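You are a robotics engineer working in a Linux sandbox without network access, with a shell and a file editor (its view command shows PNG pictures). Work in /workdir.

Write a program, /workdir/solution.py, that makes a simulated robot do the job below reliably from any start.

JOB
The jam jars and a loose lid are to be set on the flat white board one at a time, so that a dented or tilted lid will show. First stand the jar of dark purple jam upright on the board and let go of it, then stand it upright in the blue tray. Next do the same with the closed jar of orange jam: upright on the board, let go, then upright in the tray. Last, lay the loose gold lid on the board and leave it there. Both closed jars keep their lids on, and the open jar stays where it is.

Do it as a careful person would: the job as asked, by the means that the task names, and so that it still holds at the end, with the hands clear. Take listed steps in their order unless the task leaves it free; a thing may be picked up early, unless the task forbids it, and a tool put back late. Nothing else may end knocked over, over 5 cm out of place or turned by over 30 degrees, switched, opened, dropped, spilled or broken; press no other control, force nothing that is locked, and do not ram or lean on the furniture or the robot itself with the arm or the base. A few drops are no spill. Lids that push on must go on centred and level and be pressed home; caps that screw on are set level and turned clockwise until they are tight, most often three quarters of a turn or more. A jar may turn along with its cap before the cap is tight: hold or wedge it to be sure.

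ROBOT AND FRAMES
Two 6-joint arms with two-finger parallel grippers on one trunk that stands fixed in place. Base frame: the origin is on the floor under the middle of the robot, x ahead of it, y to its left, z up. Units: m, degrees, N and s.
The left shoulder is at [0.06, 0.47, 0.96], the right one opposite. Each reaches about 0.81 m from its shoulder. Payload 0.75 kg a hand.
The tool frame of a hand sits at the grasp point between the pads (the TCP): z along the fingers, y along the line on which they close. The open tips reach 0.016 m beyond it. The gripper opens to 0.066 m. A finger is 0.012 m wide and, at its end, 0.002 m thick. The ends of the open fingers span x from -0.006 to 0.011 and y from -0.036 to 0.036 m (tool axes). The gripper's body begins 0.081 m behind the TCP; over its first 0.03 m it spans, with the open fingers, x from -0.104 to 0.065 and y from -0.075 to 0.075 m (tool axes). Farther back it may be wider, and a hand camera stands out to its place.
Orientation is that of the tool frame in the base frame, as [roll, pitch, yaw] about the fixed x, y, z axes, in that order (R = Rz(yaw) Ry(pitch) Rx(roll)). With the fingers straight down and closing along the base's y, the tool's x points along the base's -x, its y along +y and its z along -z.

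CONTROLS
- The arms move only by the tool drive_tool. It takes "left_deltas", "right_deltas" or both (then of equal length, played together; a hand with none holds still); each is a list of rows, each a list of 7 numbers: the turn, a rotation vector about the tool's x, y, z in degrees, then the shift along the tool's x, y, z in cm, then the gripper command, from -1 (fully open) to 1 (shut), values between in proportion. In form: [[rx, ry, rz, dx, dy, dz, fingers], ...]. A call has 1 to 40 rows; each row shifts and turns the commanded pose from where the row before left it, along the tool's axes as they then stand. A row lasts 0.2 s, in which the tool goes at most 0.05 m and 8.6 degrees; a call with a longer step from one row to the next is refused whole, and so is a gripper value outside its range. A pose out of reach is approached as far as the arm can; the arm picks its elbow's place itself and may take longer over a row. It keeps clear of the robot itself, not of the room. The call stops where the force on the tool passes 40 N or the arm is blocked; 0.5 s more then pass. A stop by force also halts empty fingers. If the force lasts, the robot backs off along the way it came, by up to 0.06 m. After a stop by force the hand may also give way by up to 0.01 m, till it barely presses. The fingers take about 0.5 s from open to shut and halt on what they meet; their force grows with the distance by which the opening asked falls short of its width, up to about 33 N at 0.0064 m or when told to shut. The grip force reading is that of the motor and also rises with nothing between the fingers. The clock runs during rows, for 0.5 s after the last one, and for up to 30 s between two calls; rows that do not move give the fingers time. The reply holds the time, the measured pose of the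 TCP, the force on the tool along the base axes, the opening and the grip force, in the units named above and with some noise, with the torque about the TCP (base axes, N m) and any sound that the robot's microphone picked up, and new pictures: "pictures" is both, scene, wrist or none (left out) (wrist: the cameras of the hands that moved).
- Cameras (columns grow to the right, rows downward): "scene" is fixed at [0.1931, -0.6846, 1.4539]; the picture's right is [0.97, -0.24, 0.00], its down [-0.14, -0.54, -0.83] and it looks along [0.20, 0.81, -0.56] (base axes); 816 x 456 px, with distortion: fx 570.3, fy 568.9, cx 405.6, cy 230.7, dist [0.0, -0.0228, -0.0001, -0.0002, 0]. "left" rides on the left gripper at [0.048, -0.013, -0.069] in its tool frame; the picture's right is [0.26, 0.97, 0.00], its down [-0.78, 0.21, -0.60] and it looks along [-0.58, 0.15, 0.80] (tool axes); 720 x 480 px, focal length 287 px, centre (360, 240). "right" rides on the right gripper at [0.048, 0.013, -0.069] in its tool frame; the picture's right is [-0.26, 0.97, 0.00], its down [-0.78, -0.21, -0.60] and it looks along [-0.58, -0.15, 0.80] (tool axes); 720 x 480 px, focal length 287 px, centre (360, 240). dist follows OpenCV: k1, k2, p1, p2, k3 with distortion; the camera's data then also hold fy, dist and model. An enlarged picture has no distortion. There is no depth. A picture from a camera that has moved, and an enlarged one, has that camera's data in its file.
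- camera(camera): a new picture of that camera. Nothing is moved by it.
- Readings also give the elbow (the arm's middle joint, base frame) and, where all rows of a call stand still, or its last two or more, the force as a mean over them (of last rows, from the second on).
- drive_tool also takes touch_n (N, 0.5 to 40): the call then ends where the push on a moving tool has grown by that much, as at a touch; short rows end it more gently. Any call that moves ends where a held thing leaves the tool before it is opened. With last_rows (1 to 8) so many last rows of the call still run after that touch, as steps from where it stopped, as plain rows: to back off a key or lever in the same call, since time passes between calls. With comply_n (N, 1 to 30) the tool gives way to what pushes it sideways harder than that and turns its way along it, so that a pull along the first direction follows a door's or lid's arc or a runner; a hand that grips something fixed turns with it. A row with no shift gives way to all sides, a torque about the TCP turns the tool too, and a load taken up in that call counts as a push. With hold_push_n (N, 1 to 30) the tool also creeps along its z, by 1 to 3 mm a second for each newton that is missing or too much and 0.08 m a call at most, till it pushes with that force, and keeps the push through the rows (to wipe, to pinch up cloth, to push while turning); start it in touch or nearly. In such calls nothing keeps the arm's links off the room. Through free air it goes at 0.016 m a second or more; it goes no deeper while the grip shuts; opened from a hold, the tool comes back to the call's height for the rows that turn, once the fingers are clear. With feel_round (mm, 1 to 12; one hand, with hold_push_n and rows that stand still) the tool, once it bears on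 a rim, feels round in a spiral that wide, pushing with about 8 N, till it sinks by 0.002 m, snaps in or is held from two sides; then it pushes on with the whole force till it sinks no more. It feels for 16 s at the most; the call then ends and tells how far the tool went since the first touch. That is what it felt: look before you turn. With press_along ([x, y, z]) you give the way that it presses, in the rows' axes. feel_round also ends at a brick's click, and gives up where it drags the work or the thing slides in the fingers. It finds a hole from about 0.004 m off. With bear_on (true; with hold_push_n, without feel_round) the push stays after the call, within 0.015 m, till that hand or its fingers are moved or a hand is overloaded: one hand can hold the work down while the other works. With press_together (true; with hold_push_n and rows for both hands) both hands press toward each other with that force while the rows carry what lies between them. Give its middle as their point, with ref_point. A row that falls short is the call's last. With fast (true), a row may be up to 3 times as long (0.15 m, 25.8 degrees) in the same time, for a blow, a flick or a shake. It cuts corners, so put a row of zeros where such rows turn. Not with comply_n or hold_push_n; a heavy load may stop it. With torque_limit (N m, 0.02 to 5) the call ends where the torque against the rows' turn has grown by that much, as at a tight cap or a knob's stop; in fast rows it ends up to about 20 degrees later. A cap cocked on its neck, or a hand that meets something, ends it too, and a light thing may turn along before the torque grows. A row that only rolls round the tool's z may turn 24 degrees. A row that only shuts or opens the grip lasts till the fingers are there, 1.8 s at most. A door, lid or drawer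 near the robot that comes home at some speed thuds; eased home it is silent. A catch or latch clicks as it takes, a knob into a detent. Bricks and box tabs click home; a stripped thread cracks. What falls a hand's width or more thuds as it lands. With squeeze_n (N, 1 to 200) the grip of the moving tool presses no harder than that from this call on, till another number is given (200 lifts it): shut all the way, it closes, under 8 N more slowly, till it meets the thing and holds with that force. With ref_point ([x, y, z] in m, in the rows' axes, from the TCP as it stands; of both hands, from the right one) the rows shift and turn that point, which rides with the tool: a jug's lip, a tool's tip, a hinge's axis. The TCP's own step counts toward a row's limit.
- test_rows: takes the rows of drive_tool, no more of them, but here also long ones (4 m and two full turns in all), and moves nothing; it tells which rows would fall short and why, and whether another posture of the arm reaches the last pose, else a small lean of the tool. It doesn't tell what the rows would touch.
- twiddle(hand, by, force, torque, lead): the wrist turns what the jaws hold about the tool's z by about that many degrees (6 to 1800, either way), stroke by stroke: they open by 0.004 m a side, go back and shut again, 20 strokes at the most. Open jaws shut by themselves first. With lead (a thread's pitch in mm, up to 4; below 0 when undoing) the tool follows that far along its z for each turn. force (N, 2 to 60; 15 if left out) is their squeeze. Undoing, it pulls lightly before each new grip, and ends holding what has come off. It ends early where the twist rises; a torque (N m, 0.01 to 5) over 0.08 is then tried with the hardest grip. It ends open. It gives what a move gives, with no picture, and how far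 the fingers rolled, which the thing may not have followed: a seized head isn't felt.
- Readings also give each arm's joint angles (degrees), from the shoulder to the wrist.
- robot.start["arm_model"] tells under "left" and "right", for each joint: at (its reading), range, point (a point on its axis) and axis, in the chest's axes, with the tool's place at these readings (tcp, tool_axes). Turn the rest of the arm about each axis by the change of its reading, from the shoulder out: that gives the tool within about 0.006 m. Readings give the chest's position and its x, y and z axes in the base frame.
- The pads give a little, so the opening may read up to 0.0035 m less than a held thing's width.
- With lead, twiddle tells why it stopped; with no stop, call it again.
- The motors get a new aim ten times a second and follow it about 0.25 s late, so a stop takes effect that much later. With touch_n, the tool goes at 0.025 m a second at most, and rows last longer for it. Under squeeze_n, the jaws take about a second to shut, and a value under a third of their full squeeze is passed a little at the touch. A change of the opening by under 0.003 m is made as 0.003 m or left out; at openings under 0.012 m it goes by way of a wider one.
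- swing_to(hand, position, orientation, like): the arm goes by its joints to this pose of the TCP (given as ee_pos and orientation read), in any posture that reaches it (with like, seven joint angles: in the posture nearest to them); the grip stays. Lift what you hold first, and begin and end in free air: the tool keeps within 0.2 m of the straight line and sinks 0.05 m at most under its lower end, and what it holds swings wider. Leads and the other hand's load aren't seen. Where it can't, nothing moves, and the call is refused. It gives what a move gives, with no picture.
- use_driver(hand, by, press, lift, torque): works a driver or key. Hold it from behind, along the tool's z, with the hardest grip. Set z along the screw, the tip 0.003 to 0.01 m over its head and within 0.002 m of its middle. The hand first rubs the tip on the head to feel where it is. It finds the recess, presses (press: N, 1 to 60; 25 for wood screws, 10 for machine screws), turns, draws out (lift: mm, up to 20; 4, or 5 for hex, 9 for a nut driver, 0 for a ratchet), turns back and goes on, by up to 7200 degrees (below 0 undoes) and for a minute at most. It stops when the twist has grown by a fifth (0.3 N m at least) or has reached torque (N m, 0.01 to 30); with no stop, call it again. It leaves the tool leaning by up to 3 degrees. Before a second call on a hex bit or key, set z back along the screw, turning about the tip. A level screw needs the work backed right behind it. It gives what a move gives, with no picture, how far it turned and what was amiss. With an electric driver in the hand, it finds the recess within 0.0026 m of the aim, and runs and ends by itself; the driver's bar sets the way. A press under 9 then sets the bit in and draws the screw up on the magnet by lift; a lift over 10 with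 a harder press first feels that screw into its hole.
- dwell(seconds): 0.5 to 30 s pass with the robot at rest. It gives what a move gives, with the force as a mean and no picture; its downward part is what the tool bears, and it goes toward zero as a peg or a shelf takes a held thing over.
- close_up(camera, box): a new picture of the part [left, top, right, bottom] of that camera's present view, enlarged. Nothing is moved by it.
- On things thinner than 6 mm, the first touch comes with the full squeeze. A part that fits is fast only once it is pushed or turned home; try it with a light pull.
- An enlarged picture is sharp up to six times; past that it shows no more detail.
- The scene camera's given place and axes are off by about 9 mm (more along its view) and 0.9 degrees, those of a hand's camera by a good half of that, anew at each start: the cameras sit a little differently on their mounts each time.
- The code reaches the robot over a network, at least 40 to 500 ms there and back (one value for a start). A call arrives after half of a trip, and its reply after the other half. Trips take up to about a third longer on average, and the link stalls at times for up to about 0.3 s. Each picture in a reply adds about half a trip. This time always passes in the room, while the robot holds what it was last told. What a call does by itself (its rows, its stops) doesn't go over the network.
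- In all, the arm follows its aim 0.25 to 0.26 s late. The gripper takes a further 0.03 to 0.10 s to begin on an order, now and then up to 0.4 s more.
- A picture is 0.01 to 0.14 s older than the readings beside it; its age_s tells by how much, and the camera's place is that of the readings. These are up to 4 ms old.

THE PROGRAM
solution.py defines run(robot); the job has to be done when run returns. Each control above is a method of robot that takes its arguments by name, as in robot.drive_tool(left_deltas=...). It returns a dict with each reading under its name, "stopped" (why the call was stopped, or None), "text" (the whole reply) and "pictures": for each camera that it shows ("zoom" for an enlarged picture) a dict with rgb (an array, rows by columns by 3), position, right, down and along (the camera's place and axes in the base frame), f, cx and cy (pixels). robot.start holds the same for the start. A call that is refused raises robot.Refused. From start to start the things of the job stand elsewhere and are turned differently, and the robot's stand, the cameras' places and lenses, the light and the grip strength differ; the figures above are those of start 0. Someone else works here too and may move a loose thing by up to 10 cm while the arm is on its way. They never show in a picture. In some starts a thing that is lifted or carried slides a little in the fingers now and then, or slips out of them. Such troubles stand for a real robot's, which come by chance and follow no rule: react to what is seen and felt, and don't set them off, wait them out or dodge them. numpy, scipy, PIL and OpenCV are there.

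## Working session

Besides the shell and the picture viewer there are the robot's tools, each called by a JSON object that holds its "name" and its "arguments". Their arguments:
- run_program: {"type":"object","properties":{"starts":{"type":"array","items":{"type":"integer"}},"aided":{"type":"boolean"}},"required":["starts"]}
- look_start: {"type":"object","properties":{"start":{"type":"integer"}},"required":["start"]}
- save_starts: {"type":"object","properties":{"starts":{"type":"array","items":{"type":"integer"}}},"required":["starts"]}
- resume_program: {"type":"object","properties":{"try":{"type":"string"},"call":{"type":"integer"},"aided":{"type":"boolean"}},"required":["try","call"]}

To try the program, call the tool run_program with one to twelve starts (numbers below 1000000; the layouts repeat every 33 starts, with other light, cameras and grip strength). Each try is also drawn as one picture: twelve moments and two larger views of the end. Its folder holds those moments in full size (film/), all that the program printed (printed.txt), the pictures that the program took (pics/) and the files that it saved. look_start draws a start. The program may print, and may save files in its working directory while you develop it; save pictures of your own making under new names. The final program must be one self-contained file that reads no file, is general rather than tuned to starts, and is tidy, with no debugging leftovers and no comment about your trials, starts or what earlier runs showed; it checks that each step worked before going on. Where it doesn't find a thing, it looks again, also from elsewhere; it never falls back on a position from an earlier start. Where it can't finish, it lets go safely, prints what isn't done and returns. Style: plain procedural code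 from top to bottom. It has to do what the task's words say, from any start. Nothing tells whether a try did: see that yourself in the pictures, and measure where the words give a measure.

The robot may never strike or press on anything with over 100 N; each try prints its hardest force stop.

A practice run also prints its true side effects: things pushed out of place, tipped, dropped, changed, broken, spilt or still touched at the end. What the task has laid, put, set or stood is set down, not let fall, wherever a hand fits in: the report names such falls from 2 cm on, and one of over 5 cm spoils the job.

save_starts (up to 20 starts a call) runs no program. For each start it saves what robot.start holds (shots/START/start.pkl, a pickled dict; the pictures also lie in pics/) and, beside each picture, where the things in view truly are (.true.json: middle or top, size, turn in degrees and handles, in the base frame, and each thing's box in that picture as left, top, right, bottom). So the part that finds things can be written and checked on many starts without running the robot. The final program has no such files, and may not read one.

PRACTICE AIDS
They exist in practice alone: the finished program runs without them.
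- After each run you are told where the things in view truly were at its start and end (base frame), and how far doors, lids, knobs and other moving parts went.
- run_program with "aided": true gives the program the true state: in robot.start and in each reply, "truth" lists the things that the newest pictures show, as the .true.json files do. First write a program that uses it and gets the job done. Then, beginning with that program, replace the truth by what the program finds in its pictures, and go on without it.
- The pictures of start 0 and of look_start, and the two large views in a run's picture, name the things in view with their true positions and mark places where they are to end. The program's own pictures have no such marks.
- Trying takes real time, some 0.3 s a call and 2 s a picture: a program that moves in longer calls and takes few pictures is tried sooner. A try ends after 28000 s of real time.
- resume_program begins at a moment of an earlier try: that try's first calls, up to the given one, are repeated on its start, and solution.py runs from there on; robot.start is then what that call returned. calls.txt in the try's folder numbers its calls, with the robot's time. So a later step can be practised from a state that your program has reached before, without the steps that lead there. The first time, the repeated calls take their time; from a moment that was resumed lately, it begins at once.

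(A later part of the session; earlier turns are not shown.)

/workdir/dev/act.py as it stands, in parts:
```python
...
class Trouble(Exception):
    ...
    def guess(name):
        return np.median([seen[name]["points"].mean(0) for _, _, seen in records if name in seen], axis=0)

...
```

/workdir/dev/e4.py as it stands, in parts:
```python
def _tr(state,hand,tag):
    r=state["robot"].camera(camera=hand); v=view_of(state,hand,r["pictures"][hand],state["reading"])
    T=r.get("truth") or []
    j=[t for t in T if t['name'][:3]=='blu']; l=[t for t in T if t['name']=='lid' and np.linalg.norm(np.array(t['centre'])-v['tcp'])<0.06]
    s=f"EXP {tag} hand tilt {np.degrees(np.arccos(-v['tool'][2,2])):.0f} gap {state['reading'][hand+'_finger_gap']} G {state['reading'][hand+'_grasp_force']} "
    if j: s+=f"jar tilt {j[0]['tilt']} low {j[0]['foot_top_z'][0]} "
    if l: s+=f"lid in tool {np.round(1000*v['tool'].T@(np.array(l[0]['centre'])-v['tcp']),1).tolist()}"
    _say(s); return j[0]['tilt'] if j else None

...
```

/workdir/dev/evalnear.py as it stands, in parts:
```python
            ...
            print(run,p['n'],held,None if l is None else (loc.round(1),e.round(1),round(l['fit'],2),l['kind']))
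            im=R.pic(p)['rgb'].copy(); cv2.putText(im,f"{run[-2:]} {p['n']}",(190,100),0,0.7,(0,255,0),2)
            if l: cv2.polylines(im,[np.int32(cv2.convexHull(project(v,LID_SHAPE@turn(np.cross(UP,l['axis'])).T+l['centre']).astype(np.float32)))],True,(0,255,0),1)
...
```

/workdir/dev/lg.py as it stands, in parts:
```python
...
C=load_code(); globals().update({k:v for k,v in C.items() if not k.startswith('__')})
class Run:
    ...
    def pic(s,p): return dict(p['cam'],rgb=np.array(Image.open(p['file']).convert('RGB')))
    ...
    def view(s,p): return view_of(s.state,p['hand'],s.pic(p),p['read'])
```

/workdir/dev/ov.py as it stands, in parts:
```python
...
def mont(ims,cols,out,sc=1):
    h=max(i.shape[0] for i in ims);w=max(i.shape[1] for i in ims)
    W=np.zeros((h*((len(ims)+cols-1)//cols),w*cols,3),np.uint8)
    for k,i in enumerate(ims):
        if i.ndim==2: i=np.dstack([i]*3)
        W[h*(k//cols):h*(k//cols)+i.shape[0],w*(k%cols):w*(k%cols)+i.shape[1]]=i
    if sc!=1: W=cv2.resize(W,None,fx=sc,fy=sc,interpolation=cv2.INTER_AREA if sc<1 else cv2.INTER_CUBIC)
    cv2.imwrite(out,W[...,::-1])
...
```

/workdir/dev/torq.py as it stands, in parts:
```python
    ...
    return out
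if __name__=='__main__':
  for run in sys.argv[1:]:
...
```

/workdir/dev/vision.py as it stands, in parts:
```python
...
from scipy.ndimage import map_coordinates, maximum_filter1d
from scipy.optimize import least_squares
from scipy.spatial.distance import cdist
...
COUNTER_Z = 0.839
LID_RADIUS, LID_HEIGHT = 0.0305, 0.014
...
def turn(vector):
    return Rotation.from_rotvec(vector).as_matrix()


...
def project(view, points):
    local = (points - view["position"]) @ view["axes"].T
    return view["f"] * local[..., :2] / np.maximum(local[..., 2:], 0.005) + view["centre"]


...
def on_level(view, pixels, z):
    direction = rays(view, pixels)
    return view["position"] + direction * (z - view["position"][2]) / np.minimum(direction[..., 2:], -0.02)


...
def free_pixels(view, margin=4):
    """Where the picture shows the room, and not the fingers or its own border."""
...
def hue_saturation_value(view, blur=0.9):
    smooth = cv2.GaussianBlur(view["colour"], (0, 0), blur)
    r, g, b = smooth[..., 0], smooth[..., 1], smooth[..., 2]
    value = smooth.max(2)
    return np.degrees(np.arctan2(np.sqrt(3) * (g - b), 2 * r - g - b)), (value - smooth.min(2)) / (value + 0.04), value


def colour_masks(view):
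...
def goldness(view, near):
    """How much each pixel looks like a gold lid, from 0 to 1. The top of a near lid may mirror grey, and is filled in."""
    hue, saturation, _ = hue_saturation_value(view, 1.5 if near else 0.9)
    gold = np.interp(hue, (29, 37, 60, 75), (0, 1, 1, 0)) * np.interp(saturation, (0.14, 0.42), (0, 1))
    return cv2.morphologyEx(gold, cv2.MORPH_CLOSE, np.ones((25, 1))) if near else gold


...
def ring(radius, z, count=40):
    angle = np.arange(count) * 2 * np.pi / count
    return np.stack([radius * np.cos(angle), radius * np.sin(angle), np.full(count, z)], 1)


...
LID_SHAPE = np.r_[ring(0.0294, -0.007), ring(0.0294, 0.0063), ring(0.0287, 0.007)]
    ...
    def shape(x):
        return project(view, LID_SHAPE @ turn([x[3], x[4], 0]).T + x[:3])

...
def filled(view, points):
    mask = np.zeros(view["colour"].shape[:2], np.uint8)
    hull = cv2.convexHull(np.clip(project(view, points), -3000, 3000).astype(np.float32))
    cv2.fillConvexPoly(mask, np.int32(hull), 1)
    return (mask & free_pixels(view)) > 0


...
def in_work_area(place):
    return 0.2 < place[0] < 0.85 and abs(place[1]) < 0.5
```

```bash
cd /workdir; for s in 1 3 4 7 9 18; do echo == $s; grep EXP runs/009_start$s/trace.txt | sed 's/EXP //; s/hand tilt/ht/; s/lid in tool//' | grep -v 'back 0\|over'; done
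```

```text
== 1
56.4 mode 2
87.6 grasped ht 44 gap 0.0597 G 22.7 jar tilt 0 low 0.839  [-0.7, 1.0, 6.5]
90.2 lifted ht 44 gap 0.0597 G 23.2 jar tilt 2 low 0.869  [-0.8, 0.9, 6.0]
92.7 there ht 44 gap 0.0597 G 22.5 jar tilt 2 low 0.87  [-0.9, 1.3, 6.3]
95.5 turn 20 ht 20 gap 0.0597 G 22.6 jar tilt 11 low 0.859  [0.3, 1.6, 7.2]
97.2 turn 0 ht 0 gap 0.0591 G 21.9 jar tilt 17 low 0.857  [0.1, 0.9, 7.4]
98.9 turn -20 ht 20 gap 0.0591 G 21.8 jar tilt 23 low 0.857  [0.7, 0.5, 7.4]
100.6 turn -40 ht 40 gap 0.0591 G 21.4 jar tilt 27 low 0.859  [0.5, 0.4, 6.8]
104.0 lowered ht 40 gap 0.0591 G 21.4 jar tilt 26 low 0.838  [0.3, 0.3, 7.1]
105.6 opened ht 40 gap 0.066 G 0.1 jar tilt 0 low 0.84  [29.3, 5.2, 44.5]
== 3
56.0 mode 1
80.4 grasped ht 44 gap 0.0589 G 32.4 jar tilt 0 low 0.839  [1.6, -0.0, 5.7]
83.0 lifted ht 44 gap 0.0589 G 33.1 jar tilt 1 low 0.868  [1.1, 0.7, 5.9]
86.3 there ht 44 gap 0.0589 G 33.4 jar tilt 1 low 0.869  [1.7, 1.1, 6.5]
88.2 turn 20 ht 20 gap 0.0589 G 32.3 jar tilt 23 low 0.86  [1.5, 0.9, 7.6]
89.9 turn 0 ht 0 gap 0.0589 G 33.2 jar tilt 43 low 0.866  [1.3, 1.4, 8.0]
91.8 turn -20 ht 20 gap 0.0589 G 32.8 jar tilt 58 low 0.877  [0.6, 1.3, 9.1]
93.4 turn -40 ht 40 gap 0.0593 G 32.3 jar tilt 27 low 0.859  [1.4, 1.1, 7.3]
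96.1 squeeze 20 ht 40 gap 0.0591 G 20.2 jar tilt 27 low 0.86  [1.7, 1.4, 8.0]
98.9 squeeze 16 ht 40 gap 0.0591 G 17.0 jar tilt 27 low 0.86  [1.1, 1.8, 7.4]
101.6 squeeze 13 ht 40 gap 0.0591 G 13.9 jar tilt 24 low 0.86  [2.2, 1.4, 7.3]
102.9 tight ht 40 gap 0.0587 G 31.3 jar tilt 24 low 0.86  [1.8, 1.3, 8.0]
105.7 turn back -20 ht 20 gap 0.0587 G 31.4 jar tilt 3 low 0.868  [2.7, 1.6, 6.9]
109.0 turn back 20 ht 20 gap 0.0589 G 32.0 jar tilt 29 low 0.863  [3.7, 1.7, 5.1]
110.7 turn back 40 ht 40 gap 0.0587 G 31.8 jar tilt 34 low 0.863  [3.3, 1.1, 5.1]
116.1 lowered ht 40 gap 0.0587 G 31.9 jar tilt 33 low 0.835  [3.3, 0.5, 5.7]
118.6 opened ht 40 gap 0.0659 G 0.1 jar tilt 2 low 0.839 
== 4
63.1 mode 0
87.1 grasped ht 44 gap 0.0588 G 32.9 jar tilt 0 low 0.839  [5.2, -0.9, 2.8]
89.8 lifted ht 44 gap 0.0588 G 32.5 jar tilt 1 low 0.868  [4.9, -1.0, 2.6]
91.8 there ht 44 gap 0.0588 G 32.7 jar tilt 1 low 0.867  [5.5, -0.5, 2.9]
94.5 turn 20 ht 20 gap 0.0588 G 32.8 jar tilt 23 low 0.859  [5.6, -1.3, 5.3]
97.1 turn 0 ht 0 gap 0.0588 G 33.3 jar tilt 37 low 0.861  [5.3, -2.0, 6.4]
98.7 turn -20 ht 20 gap 0.0588 G 33.0 jar tilt 44 low 0.863  [5.9, -1.7, 7.7]
100.5 turn -40 ht 40 gap 0.0588 G 32.9 jar tilt 43 low 0.865  [5.7, -1.0, 9.1]
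103.2 squeeze 20 ht 40 gap 0.0588 G 20.5 jar tilt 27 low 0.859  [6.5, -1.5, 10.9]
105.8 squeeze 16 ht 40 gap 0.0588 G 16.7 jar tilt 26 low 0.859  [6.6, -1.6, 11.1]
108.5 squeeze 13 ht 40 gap 0.0592 G 13.1 jar tilt 25 low 0.859  [6.4, -1.6, 11.2]
111.2 squeeze 11 ht 40 gap 0.0592 G 13.1 jar tilt 24 low 0.859  [5.8, -1.4, 10.7]
114.1 squeeze 9 ht 40 gap 0.0592 G 10.0 jar tilt 22 low 0.858  [5.6, -1.4, 11.2]
116.8 squeeze 7.5 ht 40 gap 0.0596 G 8.2 jar tilt 3 low 0.866  [4.7, -2.1, 9.8]
118.0 tight ht 40 gap 0.0592 G 31.1 jar tilt 3 low 0.866  [4.7, -2.1, 9.7]
120.7 turn back -20 ht 20 gap 0.0592 G 31.9 jar tilt 22 low 0.857  [5.4, -1.5, 9.4]
124.2 turn back 20 ht 20 gap 0.0592 G 31.9 jar tilt 35 low 0.855  [7.4, -1.5, 10.4]
126.8 turn back 40 ht 41 gap 0.0588 G 31.6 jar tilt 42 low 0.858  [7.1, -1.2, 8.9]
130.5 lowered ht 40 gap 0.0588 G 30.4 jar tilt 40 low 0.837  [8.0, -1.0, 8.3]
132.0 opened ht 40 gap 0.0659 G 0.1 jar tilt 2 low 0.839 
== 7
77.2 mode 0
101.1 grasped ht 44 gap 0.0598 G 23.8 jar tilt 1 low 0.839  [9.2, 0.1, -0.5]
104.0 lifted ht 45 gap 0.0598 G 23.9 jar tilt 2 low 0.87  [8.6, 0.4, -0.6]
106.7 there ht 45 gap 0.0598 G 24.1 jar tilt 2 low 0.868  [9.2, 1.9, -1.1]
108.8 turn 20 ht 20 gap 0.0598 G 24.0 jar tilt 11 low 0.858  [12.2, 1.7, 2.9]
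111.6 turn 0 ht 1 gap 0.0595 G 22.4 jar tilt 10 low 0.861  [13.3, 1.7, 6.6]
113.5 turn -20 ht 19 gap 0.0592 G 22.8 jar tilt 19 low 0.859  [13.1, 1.4, 9.5]
116.3 turn -40 ht 40 gap 0.0592 G 22.0 jar tilt 28 low 0.859  [11.0, 1.9, 12.8]
119.4 squeeze 20 ht 40 gap 0.0589 G 21.7 jar tilt 28 low 0.859  [11.2, 1.6, 13.3]
122.4 squeeze 16 ht 40 gap 0.0592 G 14.7 jar tilt 27 low 0.859  [10.7, 1.9, 13.0]
125.5 squeeze 13 ht 40 gap 0.0592 G 13.8 jar tilt 27 low 0.859  [11.0, 1.8, 13.2]
128.5 squeeze 11 ht 40 gap 0.0592 G 12.6 jar tilt 26 low 0.859  [11.2, 1.7, 12.7]
131.5 squeeze 9 ht 40 gap 0.0595 G 8.9 jar tilt 4 low 0.868  [11.5, 1.4, 12.7]
133.0 tight ht 40 gap 0.0589 G 22.8 jar tilt 4 low 0.868  [11.5, 1.3, 12.6]
135.1 turn back -20 ht 21 gap 0.0589 G 22.6 jar tilt 15 low 0.861  [12.7, 1.5, 11.0]
140.9 turn back 20 ht 21 gap 0.0589 G 22.8 jar tilt 44 low 0.863  [12.6, 1.8, 4.6]
144.1 turn back 40 ht 41 gap 0.0589 G 22.6 jar tilt 43 low 0.861  [11.1, 1.3, 3.6]
149.6 lowered ht 40 gap 0.0589 G 23.0 jar tilt 42 low 0.831  [11.5, 1.3, 3.9]
151.7 opened ht 40 gap 0.0659 G 0.2 jar tilt 90 low 0.824 
== 9
55.1 mode 2
79.3 grasped ht 44 gap 0.0602 G 27.2 jar tilt 1 low 0.839  [-1.0, -3.1, 8.5]
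81.9 lifted ht 44 gap 0.0602 G 27.4 jar tilt 1 low 0.868  [-0.7, -1.9, 8.6]
86.3 there ht 44 gap 0.0602 G 27.7 jar tilt 1 low 0.869  [-1.3, -4.0, 8.7]
88.3 turn 20 ht 20 gap 0.0602 G 27.0 jar tilt 13 low 0.863  [-2.3, -3.9, 7.1]
90.1 turn 0 ht 0 gap 0.0602 G 26.9 jar tilt 13 low 0.865  [-2.0, -3.4, 5.7]
91.9 turn -20 ht 20 gap 0.0602 G 27.0 jar tilt 10 low 0.866  [-0.9, -3.4, 4.9]
93.7 turn -40 ht 40 gap 0.0599 G 27.3 jar tilt 19 low 0.864  [-0.2, -3.7, 2.3]
98.8 lowered ht 40 gap 0.0599 G 26.6 jar tilt 18 low 0.833  [-0.5, -4.0, 2.8]
100.7 opened ht 40 gap 0.0661 G 0.0 jar tilt 0 low 0.84  [22.3, -12.6, 23.7]
== 18
76.1 mode 1
100.6 grasped ht 44 gap 0.0589 G 22.4 jar tilt 0 low 0.839  [-1.2, -0.9, 8.4]
103.8 lifted ht 44 gap 0.0589 G 23.0 jar tilt 1 low 0.868  [-1.6, -0.1, 8.2]
107.0 there ht 45 gap 0.0589 G 23.0 jar tilt 2 low 0.87  [-1.6, 0.1, 9.2]
110.4 turn 20 ht 20 gap 0.0589 G 22.9 jar tilt 23 low 0.86  [-2.9, -0.4, 6.9]
113.6 turn 0 ht 0 gap 0.0589 G 23.1 jar tilt 39 low 0.865  [-1.9, 0.5, 5.5]
115.8 turn -20 ht 20 gap 0.0591 G 22.8 jar tilt 43 low 0.866  [-0.8, 0.5, 4.1]
117.9 turn -40 ht 40 gap 0.0592 G 22.6 jar tilt 43 low 0.868  [0.8, 0.5, 4.2]
121.3 squeeze 20 ht 40 gap 0.0588 G 22.8 jar tilt 41 low 0.867  [1.1, 0.8, 4.6]
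124.7 squeeze 16 ht 40 gap 0.0589 G 14.3 jar tilt 31 low 0.863  [1.4, 0.8, 5.3]
128.1 squeeze 13 ht 40 gap 0.0589 G 14.4 jar tilt 31 low 0.863  [1.5, 0.8, 5.3]
131.5 squeeze 11 ht 40 gap 0.0589 G 11.4 jar tilt 30 low 0.862  [1.6, -0.1, 5.0]
134.9 squeeze 9 ht 40 gap 0.0591 G 9.3 jar tilt 29 low 0.862  [1.0, -0.1, 5.3]
138.3 squeeze 7.5 ht 40 gap 0.0592 G 6.8 jar tilt 29 low 0.861  [1.2, 0.0, 5.1]
141.7 squeeze 6 ht 40 gap 0.0592 G 6.6 jar tilt 28 low 0.861  [1.3, 0.3, 5.0]
145.2 squeeze 5 ht 40 gap 0.0597 G 5.1 jar tilt 3 low 0.868  [-1.3, 0.8, 5.3]
146.9 tight ht 40 gap 0.0592 G 21.8 jar tilt 3 low 0.867  [-1.5, 0.3, 5.0]
150.3 turn back -20 ht 20 gap 0.0592 G 22.2 jar tilt 17 low 0.859  [-2.5, 0.5, 6.2]
154.7 turn back 20 ht 20 gap 0.0595 G 22.7 jar tilt 34 low 0.854  [-2.5, 0.3, 12.6]
156.8 turn back 40 ht 40 gap 0.0595 G 22.5 jar tilt 37 low 0.853  [-0.5, 0.2, 15.0]
161.1 lowered ht 40 gap 0.0592 G 22.2 jar tilt 33 low 0.834  [0.3, -0.5, 14.4]
163.6 opened ht 40 gap 0.066 G 0.0 jar tilt 1 low 0.839 
```

```bash
cd /workdir
cat > /tmp/b.py <<'E'
import sys; sys.path.insert(0,'/workdir/dev')
from lg import *
ims=[]
for run,n,box in (('008_start16',276,(180,60,420,220)),('008_start18',180,(340,60,580,220))):
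    R=Run(run); p=min(R.P,key=lambda p:abs(p['n']-n)); im=R.pic(p)['rgb'][box[1]:box[3],box[0]:box[2]]; ims.append(cv2.resize(im,(720,480),interpolation=cv2.INTER_CUBIC))
R=Run('009_start7')
for p in R.P[-7:-3]: ims.append(R.pic(p)['rgb'])
mont(ims,2,'/workdir/m.png',0.85)
E
python3 /tmp/b.py
```

```text
(no output)
```

View /workdir/m.png

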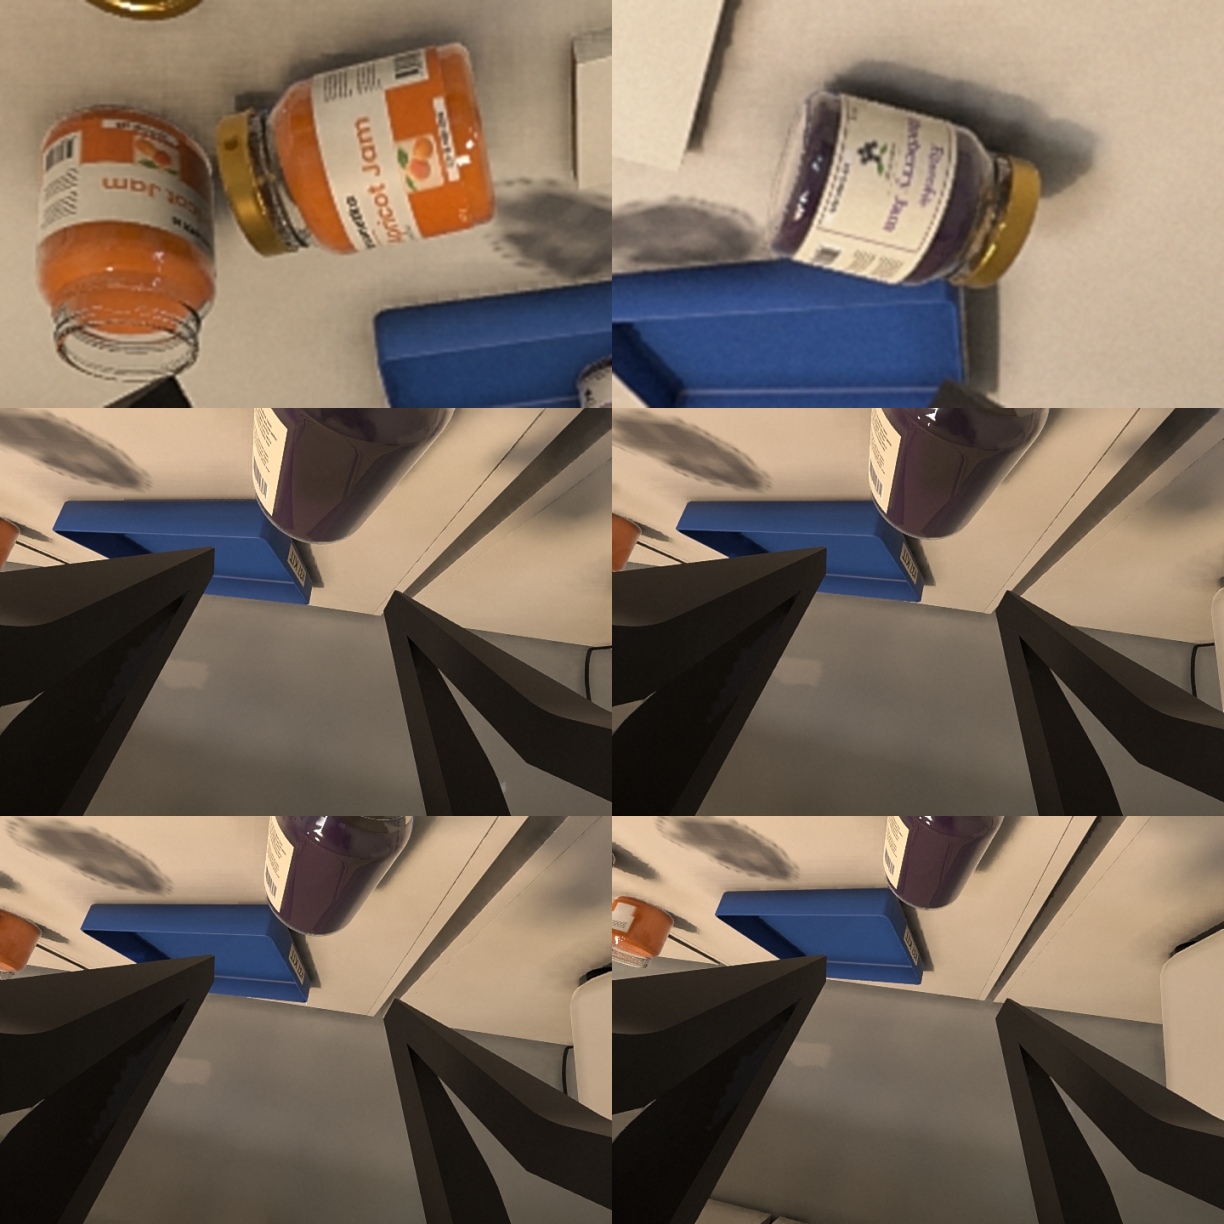

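```bash
cd /workdir; cat > dev/fallen.py <<'E'


# A closed jar as a stack of cones: depth under the lid's middle and radius at both ends, and what shows there.
GOLD, LID_TOP, JAM, GLASS = 1, 2, 3, 4
JAR_PARTS = ((-0.0071, 0.027, -0.007, 0.027, LID_TOP), (-0.007, 0.0294, 0.007, 0.0294, GOLD), (0.007, 0.026, 0.016, 0.026, GLASS),
             (0.016, 0.025, 0.024, 0.031, JAM), (0.024, 0.031, 0.04, 0.0345, JAM), (0.04, 0.036, 0.088, 0.036, GLASS),
             (0.088, 0.034, 0.098, 0.033, JAM))
JAR_RINGS = np.array([np.r_[ring(r0, -d0, 20), ring(r1, -d1, 20)] for d0, r0, d1, r1, _ in JAR_PARTS])


def jar_axes(axis):
    """Axes whose z is a jar's own, from its base to its lid."""
    across = np.cross(axis, [0.31, 0.57, 0.76])
    across /= np.linalg.norm(across)
    return np.c_[across, np.cross(axis, across), axis]


def jar_evidence(view, name, known):
    """For each kind of surface of a jar, how much each pixel speaks for it; the known things count for nothing."""
    hue, saturation, value = hue_saturation_value(view)
    gold, blue = goldness(view, False), colour_masks(view)["blue"]
    if name == "orange":
        jam = np.interp(hue, (0, 8, 29, 37), (0, 1, 1, 0)) * np.interp(saturation, (0.25, 0.5), (0, 1))
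    else:
        jam = np.interp(value, (0.35, 0.55), (1, 0)) * (1 - gold) * (1 - blue) * ((hue < 10) | (saturation < 0.3))
    free = free_pixels(view, 2)
    for points in known:
        free[filled(view, points)] = 0
    layers = [0 * gold, gold - 0.45, 0.7 * gold - 0.15, 0.5 * jam - 0.2, 0.25 * jam - 0.25 * blue - 0.02]
    return np.float32(np.stack([*layers, 1 + 0 * gold], 2) * free[..., None])


def jar_match(view, evidence, scale, centre, axis):
    """Paints a jar into a view, far parts first; for each kind of surface gives its evidence and its area in view."""
    pixels = project(view, JAR_RINGS @ jar_axes(axis).T + centre) * scale
    low, high = (np.clip(bound(pixels, (0, 1)), 0, evidence.shape[1::-1]).astype(int) for bound in (np.min, np.max))
    patch = evidence[low[1]:high[1] + 1, low[0]:high[0] + 1]
    canvas = np.zeros(patch.shape[:2], np.uint8)
    depth = (centre - view["position"]) @ axis
    order = sorted(range(len(JAR_PARTS)), key=lambda k: -max(JAR_PARTS[k][0] - depth, depth - JAR_PARTS[k][2]))
    for k in order if canvas.size else ():
        hull = cv2.convexHull(np.float32(np.clip(pixels[k] - low - 0.5, -2000, 2000)))
        cv2.fillConvexPoly(canvas, np.int32(hull * 16), JAR_PARTS[k][4], shift=4)
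    shown = np.take_along_axis(patch, canvas[..., None], 2)[..., 0]
    return [np.bincount(canvas.ravel(), weights.ravel(), 5) / scale ** 2 for weights in (shown, patch[..., 5])]


def foot_depth(axis):
    """How far below its lid's middle a jar's lowest point is."""
    return -(JAR_RINGS @ jar_axes(axis)[2]).min()


def fit_jar(view, evidence, centre, axis, resting=True):
    """Fits a jar that lies or leans in any way: its lid's middle, its axis and the evidence for it, or None."""
    sight = centre - view["position"]
    width = 2 * LID_RADIUS * view["f"] / np.linalg.norm(sight)
    scale = min(1.0, 90 / width)
    evidence = cv2.resize(evidence, None, fx=scale, fy=scale, interpolation=cv2.INTER_LINEAR)
    steps = jar_axes(sight / np.linalg.norm(sight)) * [0.004, 0.004, 0.05 * np.linalg.norm(sight)]

    def pose(x):
        return centre + steps @ x[:3], turn(jar_axes(axis)[:, :2] @ x[3:] * 0.2) @ axis

    def misfit(x):
        place, direction = pose(x)
        hovering = place[2] - foot_depth(direction) - COUNTER_Z - 0.003
        return resting * 0.004 * (hovering / 0.008) ** 2 - jar_match(view, evidence, scale, place, direction)[0].sum() / width ** 2

    x = np.zeros(5)
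    for size in (1.0, -0.5):
        fit = minimize(misfit, x, method="Nelder-Mead", options={"initial_simplex": x + size * np.eye(6, 5), "maxfev": 180})
        x = fit.x
    sums, areas = jar_match(view, evidence, scale, *pose(x))
    width = 2 * LID_RADIUS * view["f"] / np.linalg.norm(pose(x)[0] - view["position"])
    return {"centre": pose(x)[0], "axis": pose(x)[1], "score": sums.sum() / width ** 2, "means": sums / (areas + 1), "areas": areas / width ** 2}


def find_jar(view, name, known):
    """Looks for a jar in any resting pose, starting from each patch of gold."""
    evidence = jar_evidence(view, name, known)
    gold = cv2.morphologyEx(np.uint8(evidence[..., GOLD] > 0.1), cv2.MORPH_OPEN, np.ones((3, 3)))
    _, _, boxes, middles = cv2.connectedComponentsWithStats(gold)
    axes = [np.array([np.cos(a) * np.cos(b), np.sin(a) * np.cos(b), np.sin(b)])
            for b in np.radians([-20, 0, 25, 50, 75]) for a in np.radians(np.arange(0, 360, 20))]
    half = cv2.resize(evidence, None, fx=0.5, fy=0.5)
    fits = []
    for k in 1 + np.argsort(-boxes[1:, cv2.CC_STAT_AREA])[:6]:
        guesses = [(on_level(view, middles[k] + 0.5, COUNTER_Z + foot_depth(axis)), axis) for axis in axes]
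        guesses = [guess for guess in guesses if in_work_area(guess[0])]
        if guesses and boxes[k, cv2.CC_STAT_AREA] > 60:
            scores = [jar_match(view, half, 0.5, *guess)[0].sum() for guess in guesses]
            fits += [fit_jar(view, evidence, *guesses[j]) for j in np.argsort(scores)[-2:]]
    return fits
E
sed -i 's/from scipy.optimize import least_squares$/from scipy.optimize import least_squares, minimize/' dev/vision.py
cat > dev/evalf.py <<'E'
import sys,time; sys.path.insert(0,'/workdir/dev')
from lg import *
if 'find_jar' not in C: exec(open('/workdir/dev/fallen.py').read(),C); globals().update({k:v for k,v in C.items() if not k.startswith('__')})
np.set_printoptions(linewidth=200,suppress=True,precision=2)
def drawjar(v,im,c,a,col):
    for k in (1,5):
        for half in (slice(0,20),slice(20,40)):
            u=project(v,JAR_RINGS[k][half]@jar_axes(a).T+c); cv2.polylines(im,[np.int32(np.clip(u-.5,-2000,2000)*16)],True,col,1,cv2.LINE_AA,4)
def known_of(R,name):
    th=R.state['things']
    return [(LID_SHAPE*1.1 if n=='loose' else JAR_RINGS.reshape(-1,3))+th[n] for n in ('purple','orange','open','loose') if n!=name and n in th]
if __name__=='__main__':
  ims=[]
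  for run,name,n0,n1,lid,mid in (('008_start16','orange',258,330,(.513,-.206,.875),(.482,-.169,.875)),('008_start18','purple',158,230,(.534,.228,.875),(.502,.192,.875))):
    R=Run(run); ax=np.subtract(lid,mid); ax/=np.linalg.norm(ax)
    for p in R.P:
        if n0<=p['n']<=n1:
            v=R.view(p); t=time.time(); F=find_jar(v,name,known_of(R,name)); im=R.pic(p)['rgb'].copy()
            if F:
                f=max(F,key=lambda f:f['score']); drawjar(v,im,f['centre'],f['axis'],(0,255,0))
                print(run[-2:],p['hand'][0],p['n'],'err',(f['centre']-lid)*1000,f"{np.degrees(np.arccos(f['axis']@ax)):.0f} sc {f['score']:.2f}",f['means'][1:],f['areas'][1:],f'{time.time()-t:.1f}s')
            else: print(run[-2:],p['hand'][0],p['n'],'-')
            u=project(v,np.array(lid)).astype(int); x0=np.clip(u[0]-120,0,480); y0=np.clip(u[1]-80,0,320); im=im[y0:y0+160,x0:x0+240].copy(); cv2.putText(im,f"{p['n']}",(2,155),0,.5,(0,255,0),1); ims.append(im)
  mont(ims,6,'/workdir/m.png',1)
E
python3 dev/evalf.py
```

```text
16 r 259 err [  1.46 -11.33  -8.93] 2 sc 0.53 [0.33 0.   0.22 0.04] [0.28 0.   1.5  2.52] 1.0s
16 l 261 err [-204.55  266.73   -6.44] 31 sc -0.04 [-0.07  0.   -0.2  -0.02] [0.21 0.   0.04 0.86] 0.4s
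16 r 265 err [ -9.9  -12.47   4.35] 15 sc 0.34 [0.44 0.29 0.14 0.05] [0.31 0.04 0.79 1.43] 0.4s
16 l 270 -
16 r 276 err [-5.7  -5.6  -2.97] 2 sc 0.40 [0.46 0.   0.2  0.05] [0.34 0.   0.83 1.6 ] 0.4s
16 l 282 err [-294.13  -59.02   24.34] 38 sc 0.37 [-0.01  0.    0.1   0.08] [0.5  0.   1.65 2.65] 0.7s
16 r 288 err [  1.74 -10.13  -8.35] 4 sc 0.25 [0.37 0.   0.16 0.05] [0.14 0.   0.83 1.24] 1.2s
16 l 294 err [-291.68  430.58   71.36] 60 sc 0.29 [0.02 0.22 0.01 0.09] [0.36 1.04 0.58 0.54] 1.9s
16 r 297 err [-3.12 -3.5  -5.23] 2 sc 0.32 [0.45 0.   0.18 0.05] [0.27 0.   0.7  1.47] 0.4s
16 l 299 err [-189.55  274.57   -5.32] 40 sc -0.23 [-0.25  0.   -0.2  -0.02] [0.47 0.   0.32 2.48] 0.4s
16 r 303 -
16 l 308 err [-277.93  442.43   73.64] 82 sc 0.26 [-0.04  0.18  0.    0.1 ] [0.28 1.45 0.28 0.17] 0.8s
16 r 312 err [-3.97 -7.56 -4.39] 6 sc 0.29 [0.43 0.   0.17 0.05] [0.26 0.   0.67 1.2 ] 1.2s
16 l 316 err [-311.19  470.9    71.59] 87 sc 0.24 [ 0.01  0.23 -0.06  0.06] [0.14 1.02 0.01 0.07] 1.2s
16 r 318 err [-6.42 -5.09 -0.48] 3 sc 0.29 [0.43 0.   0.16 0.05] [0.28 0.   0.65 1.44] 0.4s
16 l 320 err [-314.15  473.84   74.36] 70 sc 0.18 [-0.03  0.2  -0.12  0.03] [0.12 0.93 0.01 0.01] 0.4s
16 r 325 err [ -9.2  -11.65   2.06] 13 sc 0.34 [0.43 0.2  0.15 0.05] [0.35 0.   0.8  1.46] 0.4s
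16 l 330 -
18 l 159 err [24.38 17.89 -4.43] 49 sc 0.03 [0.   0.   0.2  0.03] [0.   0.   0.02 0.75] 0.4s
18 r 161 err [ 4.05 10.71 -5.72] 1 sc 0.70 [0.01 0.   0.25 0.04] [0.29 0.   2.55 1.36] 0.4s
18 l 168 err [-2.82  5.28  3.93] 10 sc 0.24 [0.38 0.   0.07 0.02] [0.37 0.   0.88 1.67] 0.4s
18 r 174 err [-217.26 -186.66   -4.88] 21 sc -0.10 [-0.21  0.   -0.2  -0.02] [0.28 0.   0.08 1.19] 0.4s
18 l 180 err [-1.6   6.78  2.61] 12 sc 0.24 [0.34 0.   0.08 0.03] [0.38 0.   0.87 1.69] 0.6s
18 r 186 err [-214.1   -84.06  -18.88] 29 sc 0.10 [-0.39  0.    0.08  0.  ] [0.28 0.   2.53 1.58] 0.4s
18 l 191 err [-321.88   43.86   29.27] 104 sc 0.27 [-0.07  0.13  0.05  0.14] [0.52 0.58 1.03 1.25] 1.2s
18 r 196 err [-392.29 -218.28   -8.63] 111 sc 0.00 [0. 0. 0. 0.] [0. 0. 0. 0.] 0.4s
18 l 199 err [-14.88   6.13  11.4 ] 8 sc 0.12 [0.35 0.   0.01 0.03] [0.26 0.   0.48 0.93] 0.4s
18 r 201 err [-291.1  -150.03    2.52] 41 sc 0.01 [0.   0.   0.06 0.05] [0.   0.   0.02 0.09] 0.4s
18 l 205 err [-13.97   1.97  23.77] 29 sc 0.01 [ 0.05  0.   -0.11  0.05] [0.25 0.   0.67 1.29] 0.4s
18 r 211 -
18 l 216 err [-6.33  6.98 12.93] 18 sc 0.04 [ 0.32  0.   -0.06 -0.  ] [0.27 0.   0.61 1.21] 0.4s
18 r 221 -
18 r 223 -
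18 l 225 err [-2.63  2.58  1.43] 6 sc 0.14 [0.39 0.   0.08 0.  ] [0.26 0.   0.43 0.89] 0.4s
18 l 229 err [-4.71  7.54  1.92] 9 sc 0.23 [0.34 0.   0.07 0.02] [0.38 0.   0.87 1.65] 0.4s
```

View /workdir/m.png

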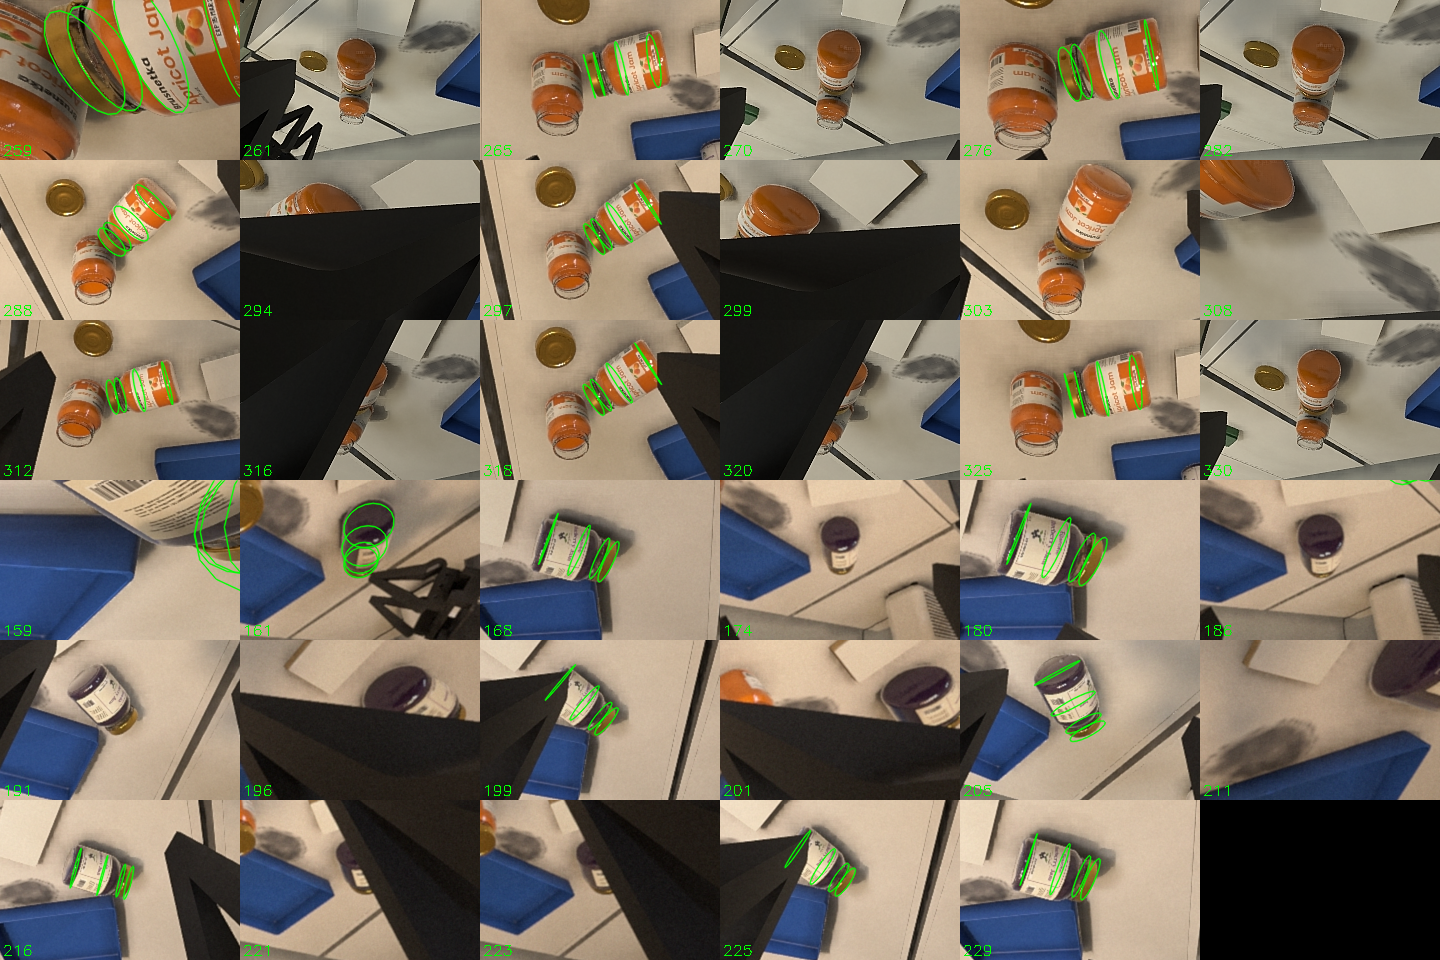

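```bash
cd /workdir; cat > /tmp/b.py <<'E'
import sys; sys.path.insert(0,'/workdir/dev')
from evalf import *
ims=[]
for run,n in (('008_start18',216),('008_start18',205),('009_start7',143),('009_start3',76),('009_start9',80),('009_start1',80)):
    R=Run(run); p=min(R.P,key=lambda p:abs(p['n']-n)); v=R.view(p); im=R.pic(p)['rgb']
    e=jar_evidence(v,'purple',[]); o=np.uint8(np.clip(np.dstack([(e[...,3]+.2)*2,e[...,1]+.45,(e[...,3]+.2)*2]),0,1)*255)
    h,s,va=hue_saturation_value(v)
    ims+=[im,o,np.uint8(np.clip(np.dstack([va/1.5]*3),0,1)*255)]
mont(ims,3,'/workdir/m.png',0.5)
E
python3 /tmp/b.py
```

```text
(no output)
```

View /workdir/m.png

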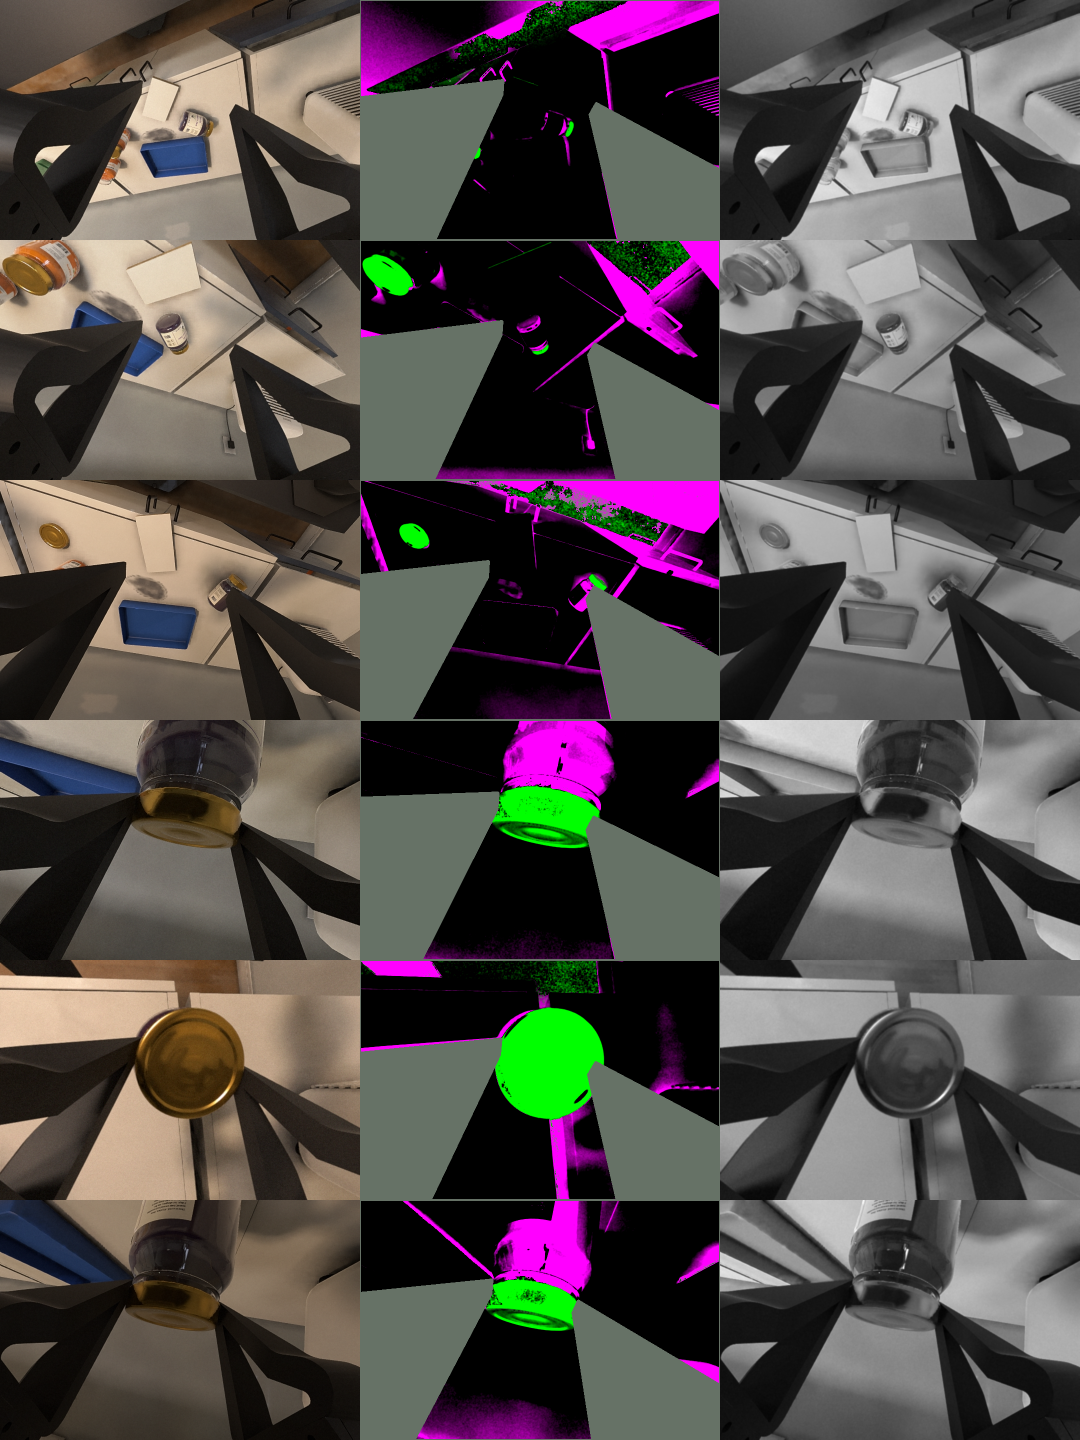

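```bash
cd /workdir; python3 - <<'E'
s=open('dev/fallen.py').read()
s=s.replace('''jam = np.interp(value, (0.35, 0.55), (1, 0)) * (1 - gold) * (1 - blue) * ((hue < 10) | (saturation < 0.3))''','''dark = np.interp(cv2.blur(view["colour"][..., 1], (3, 3)), (0.4, 0.65), (1, 0))
        jam = dark * (1 - gold) * (1 - blue) * ((hue < 10) | (saturation < 0.3))''').replace("hue, saturation, value = hue_saturation_value(view)\n    gold","hue, saturation, _ = hue_saturation_value(view)\n    gold")
open('dev/fallen.py','w').write(s)
E
python3 dev/evalf.py | grep '^18' | grep -v ' -$' | cut -c1-110
cat > /tmp/c.py <<'E'
import sys; sys.path.insert(0,'/workdir/dev')
from evalf import *
ims=[]; rng=np.random.default_rng(0)
for s in (1,3,4,7,9,18):
    R=Run(f'009_start{s}'); out=[]; last=None
    for p in R.P[R.ns:]:
        v=R.view(p); T=p['truth'] or []
        j=[t for t in T if t['name'][:3]=='blu']; l=[t for t in T if t['name']=='lid' and np.linalg.norm(np.array(t['centre'])-v['tcp'])<0.11]
        if not(j and l): continue
        c=np.array(l[0]['centre']); a=c-j[0]['centre']; a/=np.linalg.norm(a); tau=np.degrees(np.arctan2(-a@v['tool'][:,0],-a@v['tool'][:,2])); key=(round(tau/12),round(np.linalg.norm(c-v['tcp'])/.03))
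        if key==last: continue
        last=key
        f=fit_jar(v,jar_evidence(v,'purple',[]),c+rng.normal(0,.004,3),turn(rng.normal(0,.1,3))@a,False)
        out.append(f"t{tau:.0f}/{key[1]} {np.round(v['tool'].T@(f['centre']-c)*1000).astype(int).tolist()} {np.degrees(np.arccos(f['axis']@a)):.0f}d g{f['means'][1]:.2f}")
        if len(out) in (2,4,6):
            im=R.pic(p)['rgb'].copy(); drawjar(v,im,f['centre'],f['axis'],(0,255,0)); ims.append(im[:360,150:630])
    print(s,' | '.join(out))
mont(ims,6,'/workdir/m.png',0.5)
E
python3 /tmp/c.py
```

```text
18 l 159 err [22.7  16.15 -3.03] 49 sc 0.05 [0.   0.   0.18 0.05] [0.   0.   0.04 0.78] 0.4s
18 r 161 err [-2.19 -8.72  2.2 ] 2 sc 0.78 [-0.03  0.    0.27  0.07] [0.28 0.   2.61 1.27] 0.4s
18 l 168 err [-5.51  6.08  5.07] 9 sc 0.32 [0.36 0.   0.14 0.04] [0.38 0.   0.9  1.67] 0.4s
18 r 174 err [-204.85 -197.09   -4.38] 19 sc -0.09 [-0.22  0.   -0.18 -0.01] [0.28 0.   0.1  1.24] 0.4s
18 l 180 err [-9.18  7.63  9.57] 13 sc 0.29 [0.32 0.   0.1  0.05] [0.39 0.   0.86 1.69] 0.7s
18 r 186 err [-295.8  -272.93   73.95] 106 sc 0.52 [0.   0.   0.17 0.17] [0.   0.   0.77 2.26] 0.7s
18 l 191 err [-321.88   43.86   29.27] 104 sc 0.27 [-0.07  0.13  0.05  0.14] [0.52 0.58 1.03 1.25] 1.3s
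18 r 196 err [-302.37 -205.17   32.23] 77 sc 0.27 [-0.26  0.    0.11  0.08] [0.   0.   0.85 2.09] 0.5s
18 l 199 err [-18.06  11.08  23.45] 21 sc 0.15 [0.33 0.   0.04 0.05] [0.26 0.   0.53 0.9 ] 0.4s
18 r 201 err [-199.63 -137.86  -28.09] 65 sc -0.42 [-0.38  0.   -0.2  -0.02] [0.75 0.   0.42 3.5 ] 0.4s
18 l 205 err [ 2.22  3.68 -4.51] 0 sc 0.26 [0.26 0.   0.17 0.01] [0.22 0.   1.15 1.12] 0.4s
18 l 216 err [-1.9   3.79  7.1 ] 13 sc 0.14 [0.35 0.   0.05 0.01] [0.27 0.   0.65 1.19] 0.4s
18 l 225 err [-13.34   5.32  13.86] 9 sc 0.16 [0.36 0.   0.07 0.04] [0.26 0.   0.51 0.95] 0.4s
18 l 229 err [-2.22  5.45  1.37] 9 sc 0.32 [0.37 0.   0.15 0.03] [0.37 0.   0.89 1.66] 0.5s
1 t43/3 [-2, 0, 0] 3d g0.50 | t44/1 [-3, 0, 2] 2d g0.50 | t44/0 [-3, -1, 2] 1d g0.49 | t30/0 [-1, -1, -4] 4d g0.50 | t17/0 [0, -1, -4] 3d g0.49 | t3/0 [1, -1, -2] 0d g0.44 | t-12/0 [2, -1, -2] 1d g0.44 | t-40/2 [-1, -1, -4] 4d g0.39 | t-40/3 [0, -1, -3] 4d g0.44
3 t43/3 [-3, 0, 5] 3d g0.50 | t44/1 [-3, 1, 5] 0d g0.52 | t44/0 [-3, 1, 3] 1d g0.52 | t37/0 [0, -1, -3] 2d g0.50 | t-12/0 [1, -1, -4] 1d g0.43 | t5/0 [-2, -1, 3] 3d g0.41 | t8/0 [-1, -1, 0] 4d g0.39 | t43/2 [5, -2, -6] 7d g0.45 | t40/2 [-1, 1, -3] 8d g0.41 | t40/3 [0, 0, -4] 10d g0.41
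4 t44/3 [-4, 2, 4] 4d g0.49 | t45/1 [-5, 1, 3] 2d g0.51 | t44/0 [-5, 2, 1] 2d g0.52 | t37/0 [-2, 3, -1] 1d g0.51 | t24/0 [-1, 2, -2] 2d g0.50 | t2/0 [2, 1, -3] 2d g0.45 | t-13/0 [0, 1, -2] 1d g0.44 | t-43/0 [0, 2, -4] 1d g0.47 | t-42/0 [-1, 2, -3] 3d g0.50 | t-16/0 [-4, 2, -1] 2d g0.46 | t-2/0 [-3, 1, 0] 3d g0.38 | t38/2 [-5, 1, 3] 5d g0.48 | t41/3 [-3, 1, 1] 4d g0.47
7 t44/3 [-8, 0, 10] 2d g0.50 | t44/1 [-9, 0, 8] 3d g0.51 | t44/0 [-8, 0, 8] 1d g0.52 | t31/0 [-9, -1, 3] 1d g0.52 | t8/1 [-9, -2, 0] 2d g0.46 | t-1/1 [-8, -2, -4] 2d g0.39 | t-12/1 [-6, -2, -7] 2d g0.45 | t-36/1 [-7, -1, -6] 2d g0.45 | t-23/0 [-9, -3, 4] 20d g0.50 | t-3/0 [-8, -3, 3] 9d g0.33 | t-49/3 [-11, -1, 4] 2d g0.00 | t-48/4 [-12, 3, 4] 4d g0.00
9 t45/3 [2, 3, 2] 1d g0.50 | t45/1 [2, 3, -1] 1d g0.51 | t43/0 [2, 4, -2] 1d g0.52 | t34/0 [4, 4, -2] 1d g0.52 | t13/0 [5, 4, 1] 3d g0.47 | t-11/0 [5, 3, 1] 2d g0.40 | t-21/0 [5, 4, 3] 2d g0.46 | t-40/1 [4, 3, 2] 2d g0.33 | t-39/2 [4, 3, 2] 3d g0.36
18 t44/3 [-1, 2, 0] 2d g0.51 | t44/1 [-1, 2, -3] 3d g0.51 | t44/0 [-1, 2, -5] 2d g0.52 | t38/0 [5, 0, -3] 1d g0.52 | t22/0 [7, -1, -1] 1d g0.50 | t3/0 [7, -1, 1] 1d g0.45 | t-8/0 [7, -2, 1] 1d g0.44 | t-37/0 [5, -1, 1] 2d g0.46 | t-14/1 [4, -1, -6] 3d g0.45 | t2/1 [2, -1, -8] 7d g0.39 | t7/1 [2, -1, -7] 5d g0.43 | t40/2 [2, 2, -11] 8d g0.42 | t41/3 [5, 2, -19] 12d g0.38
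```

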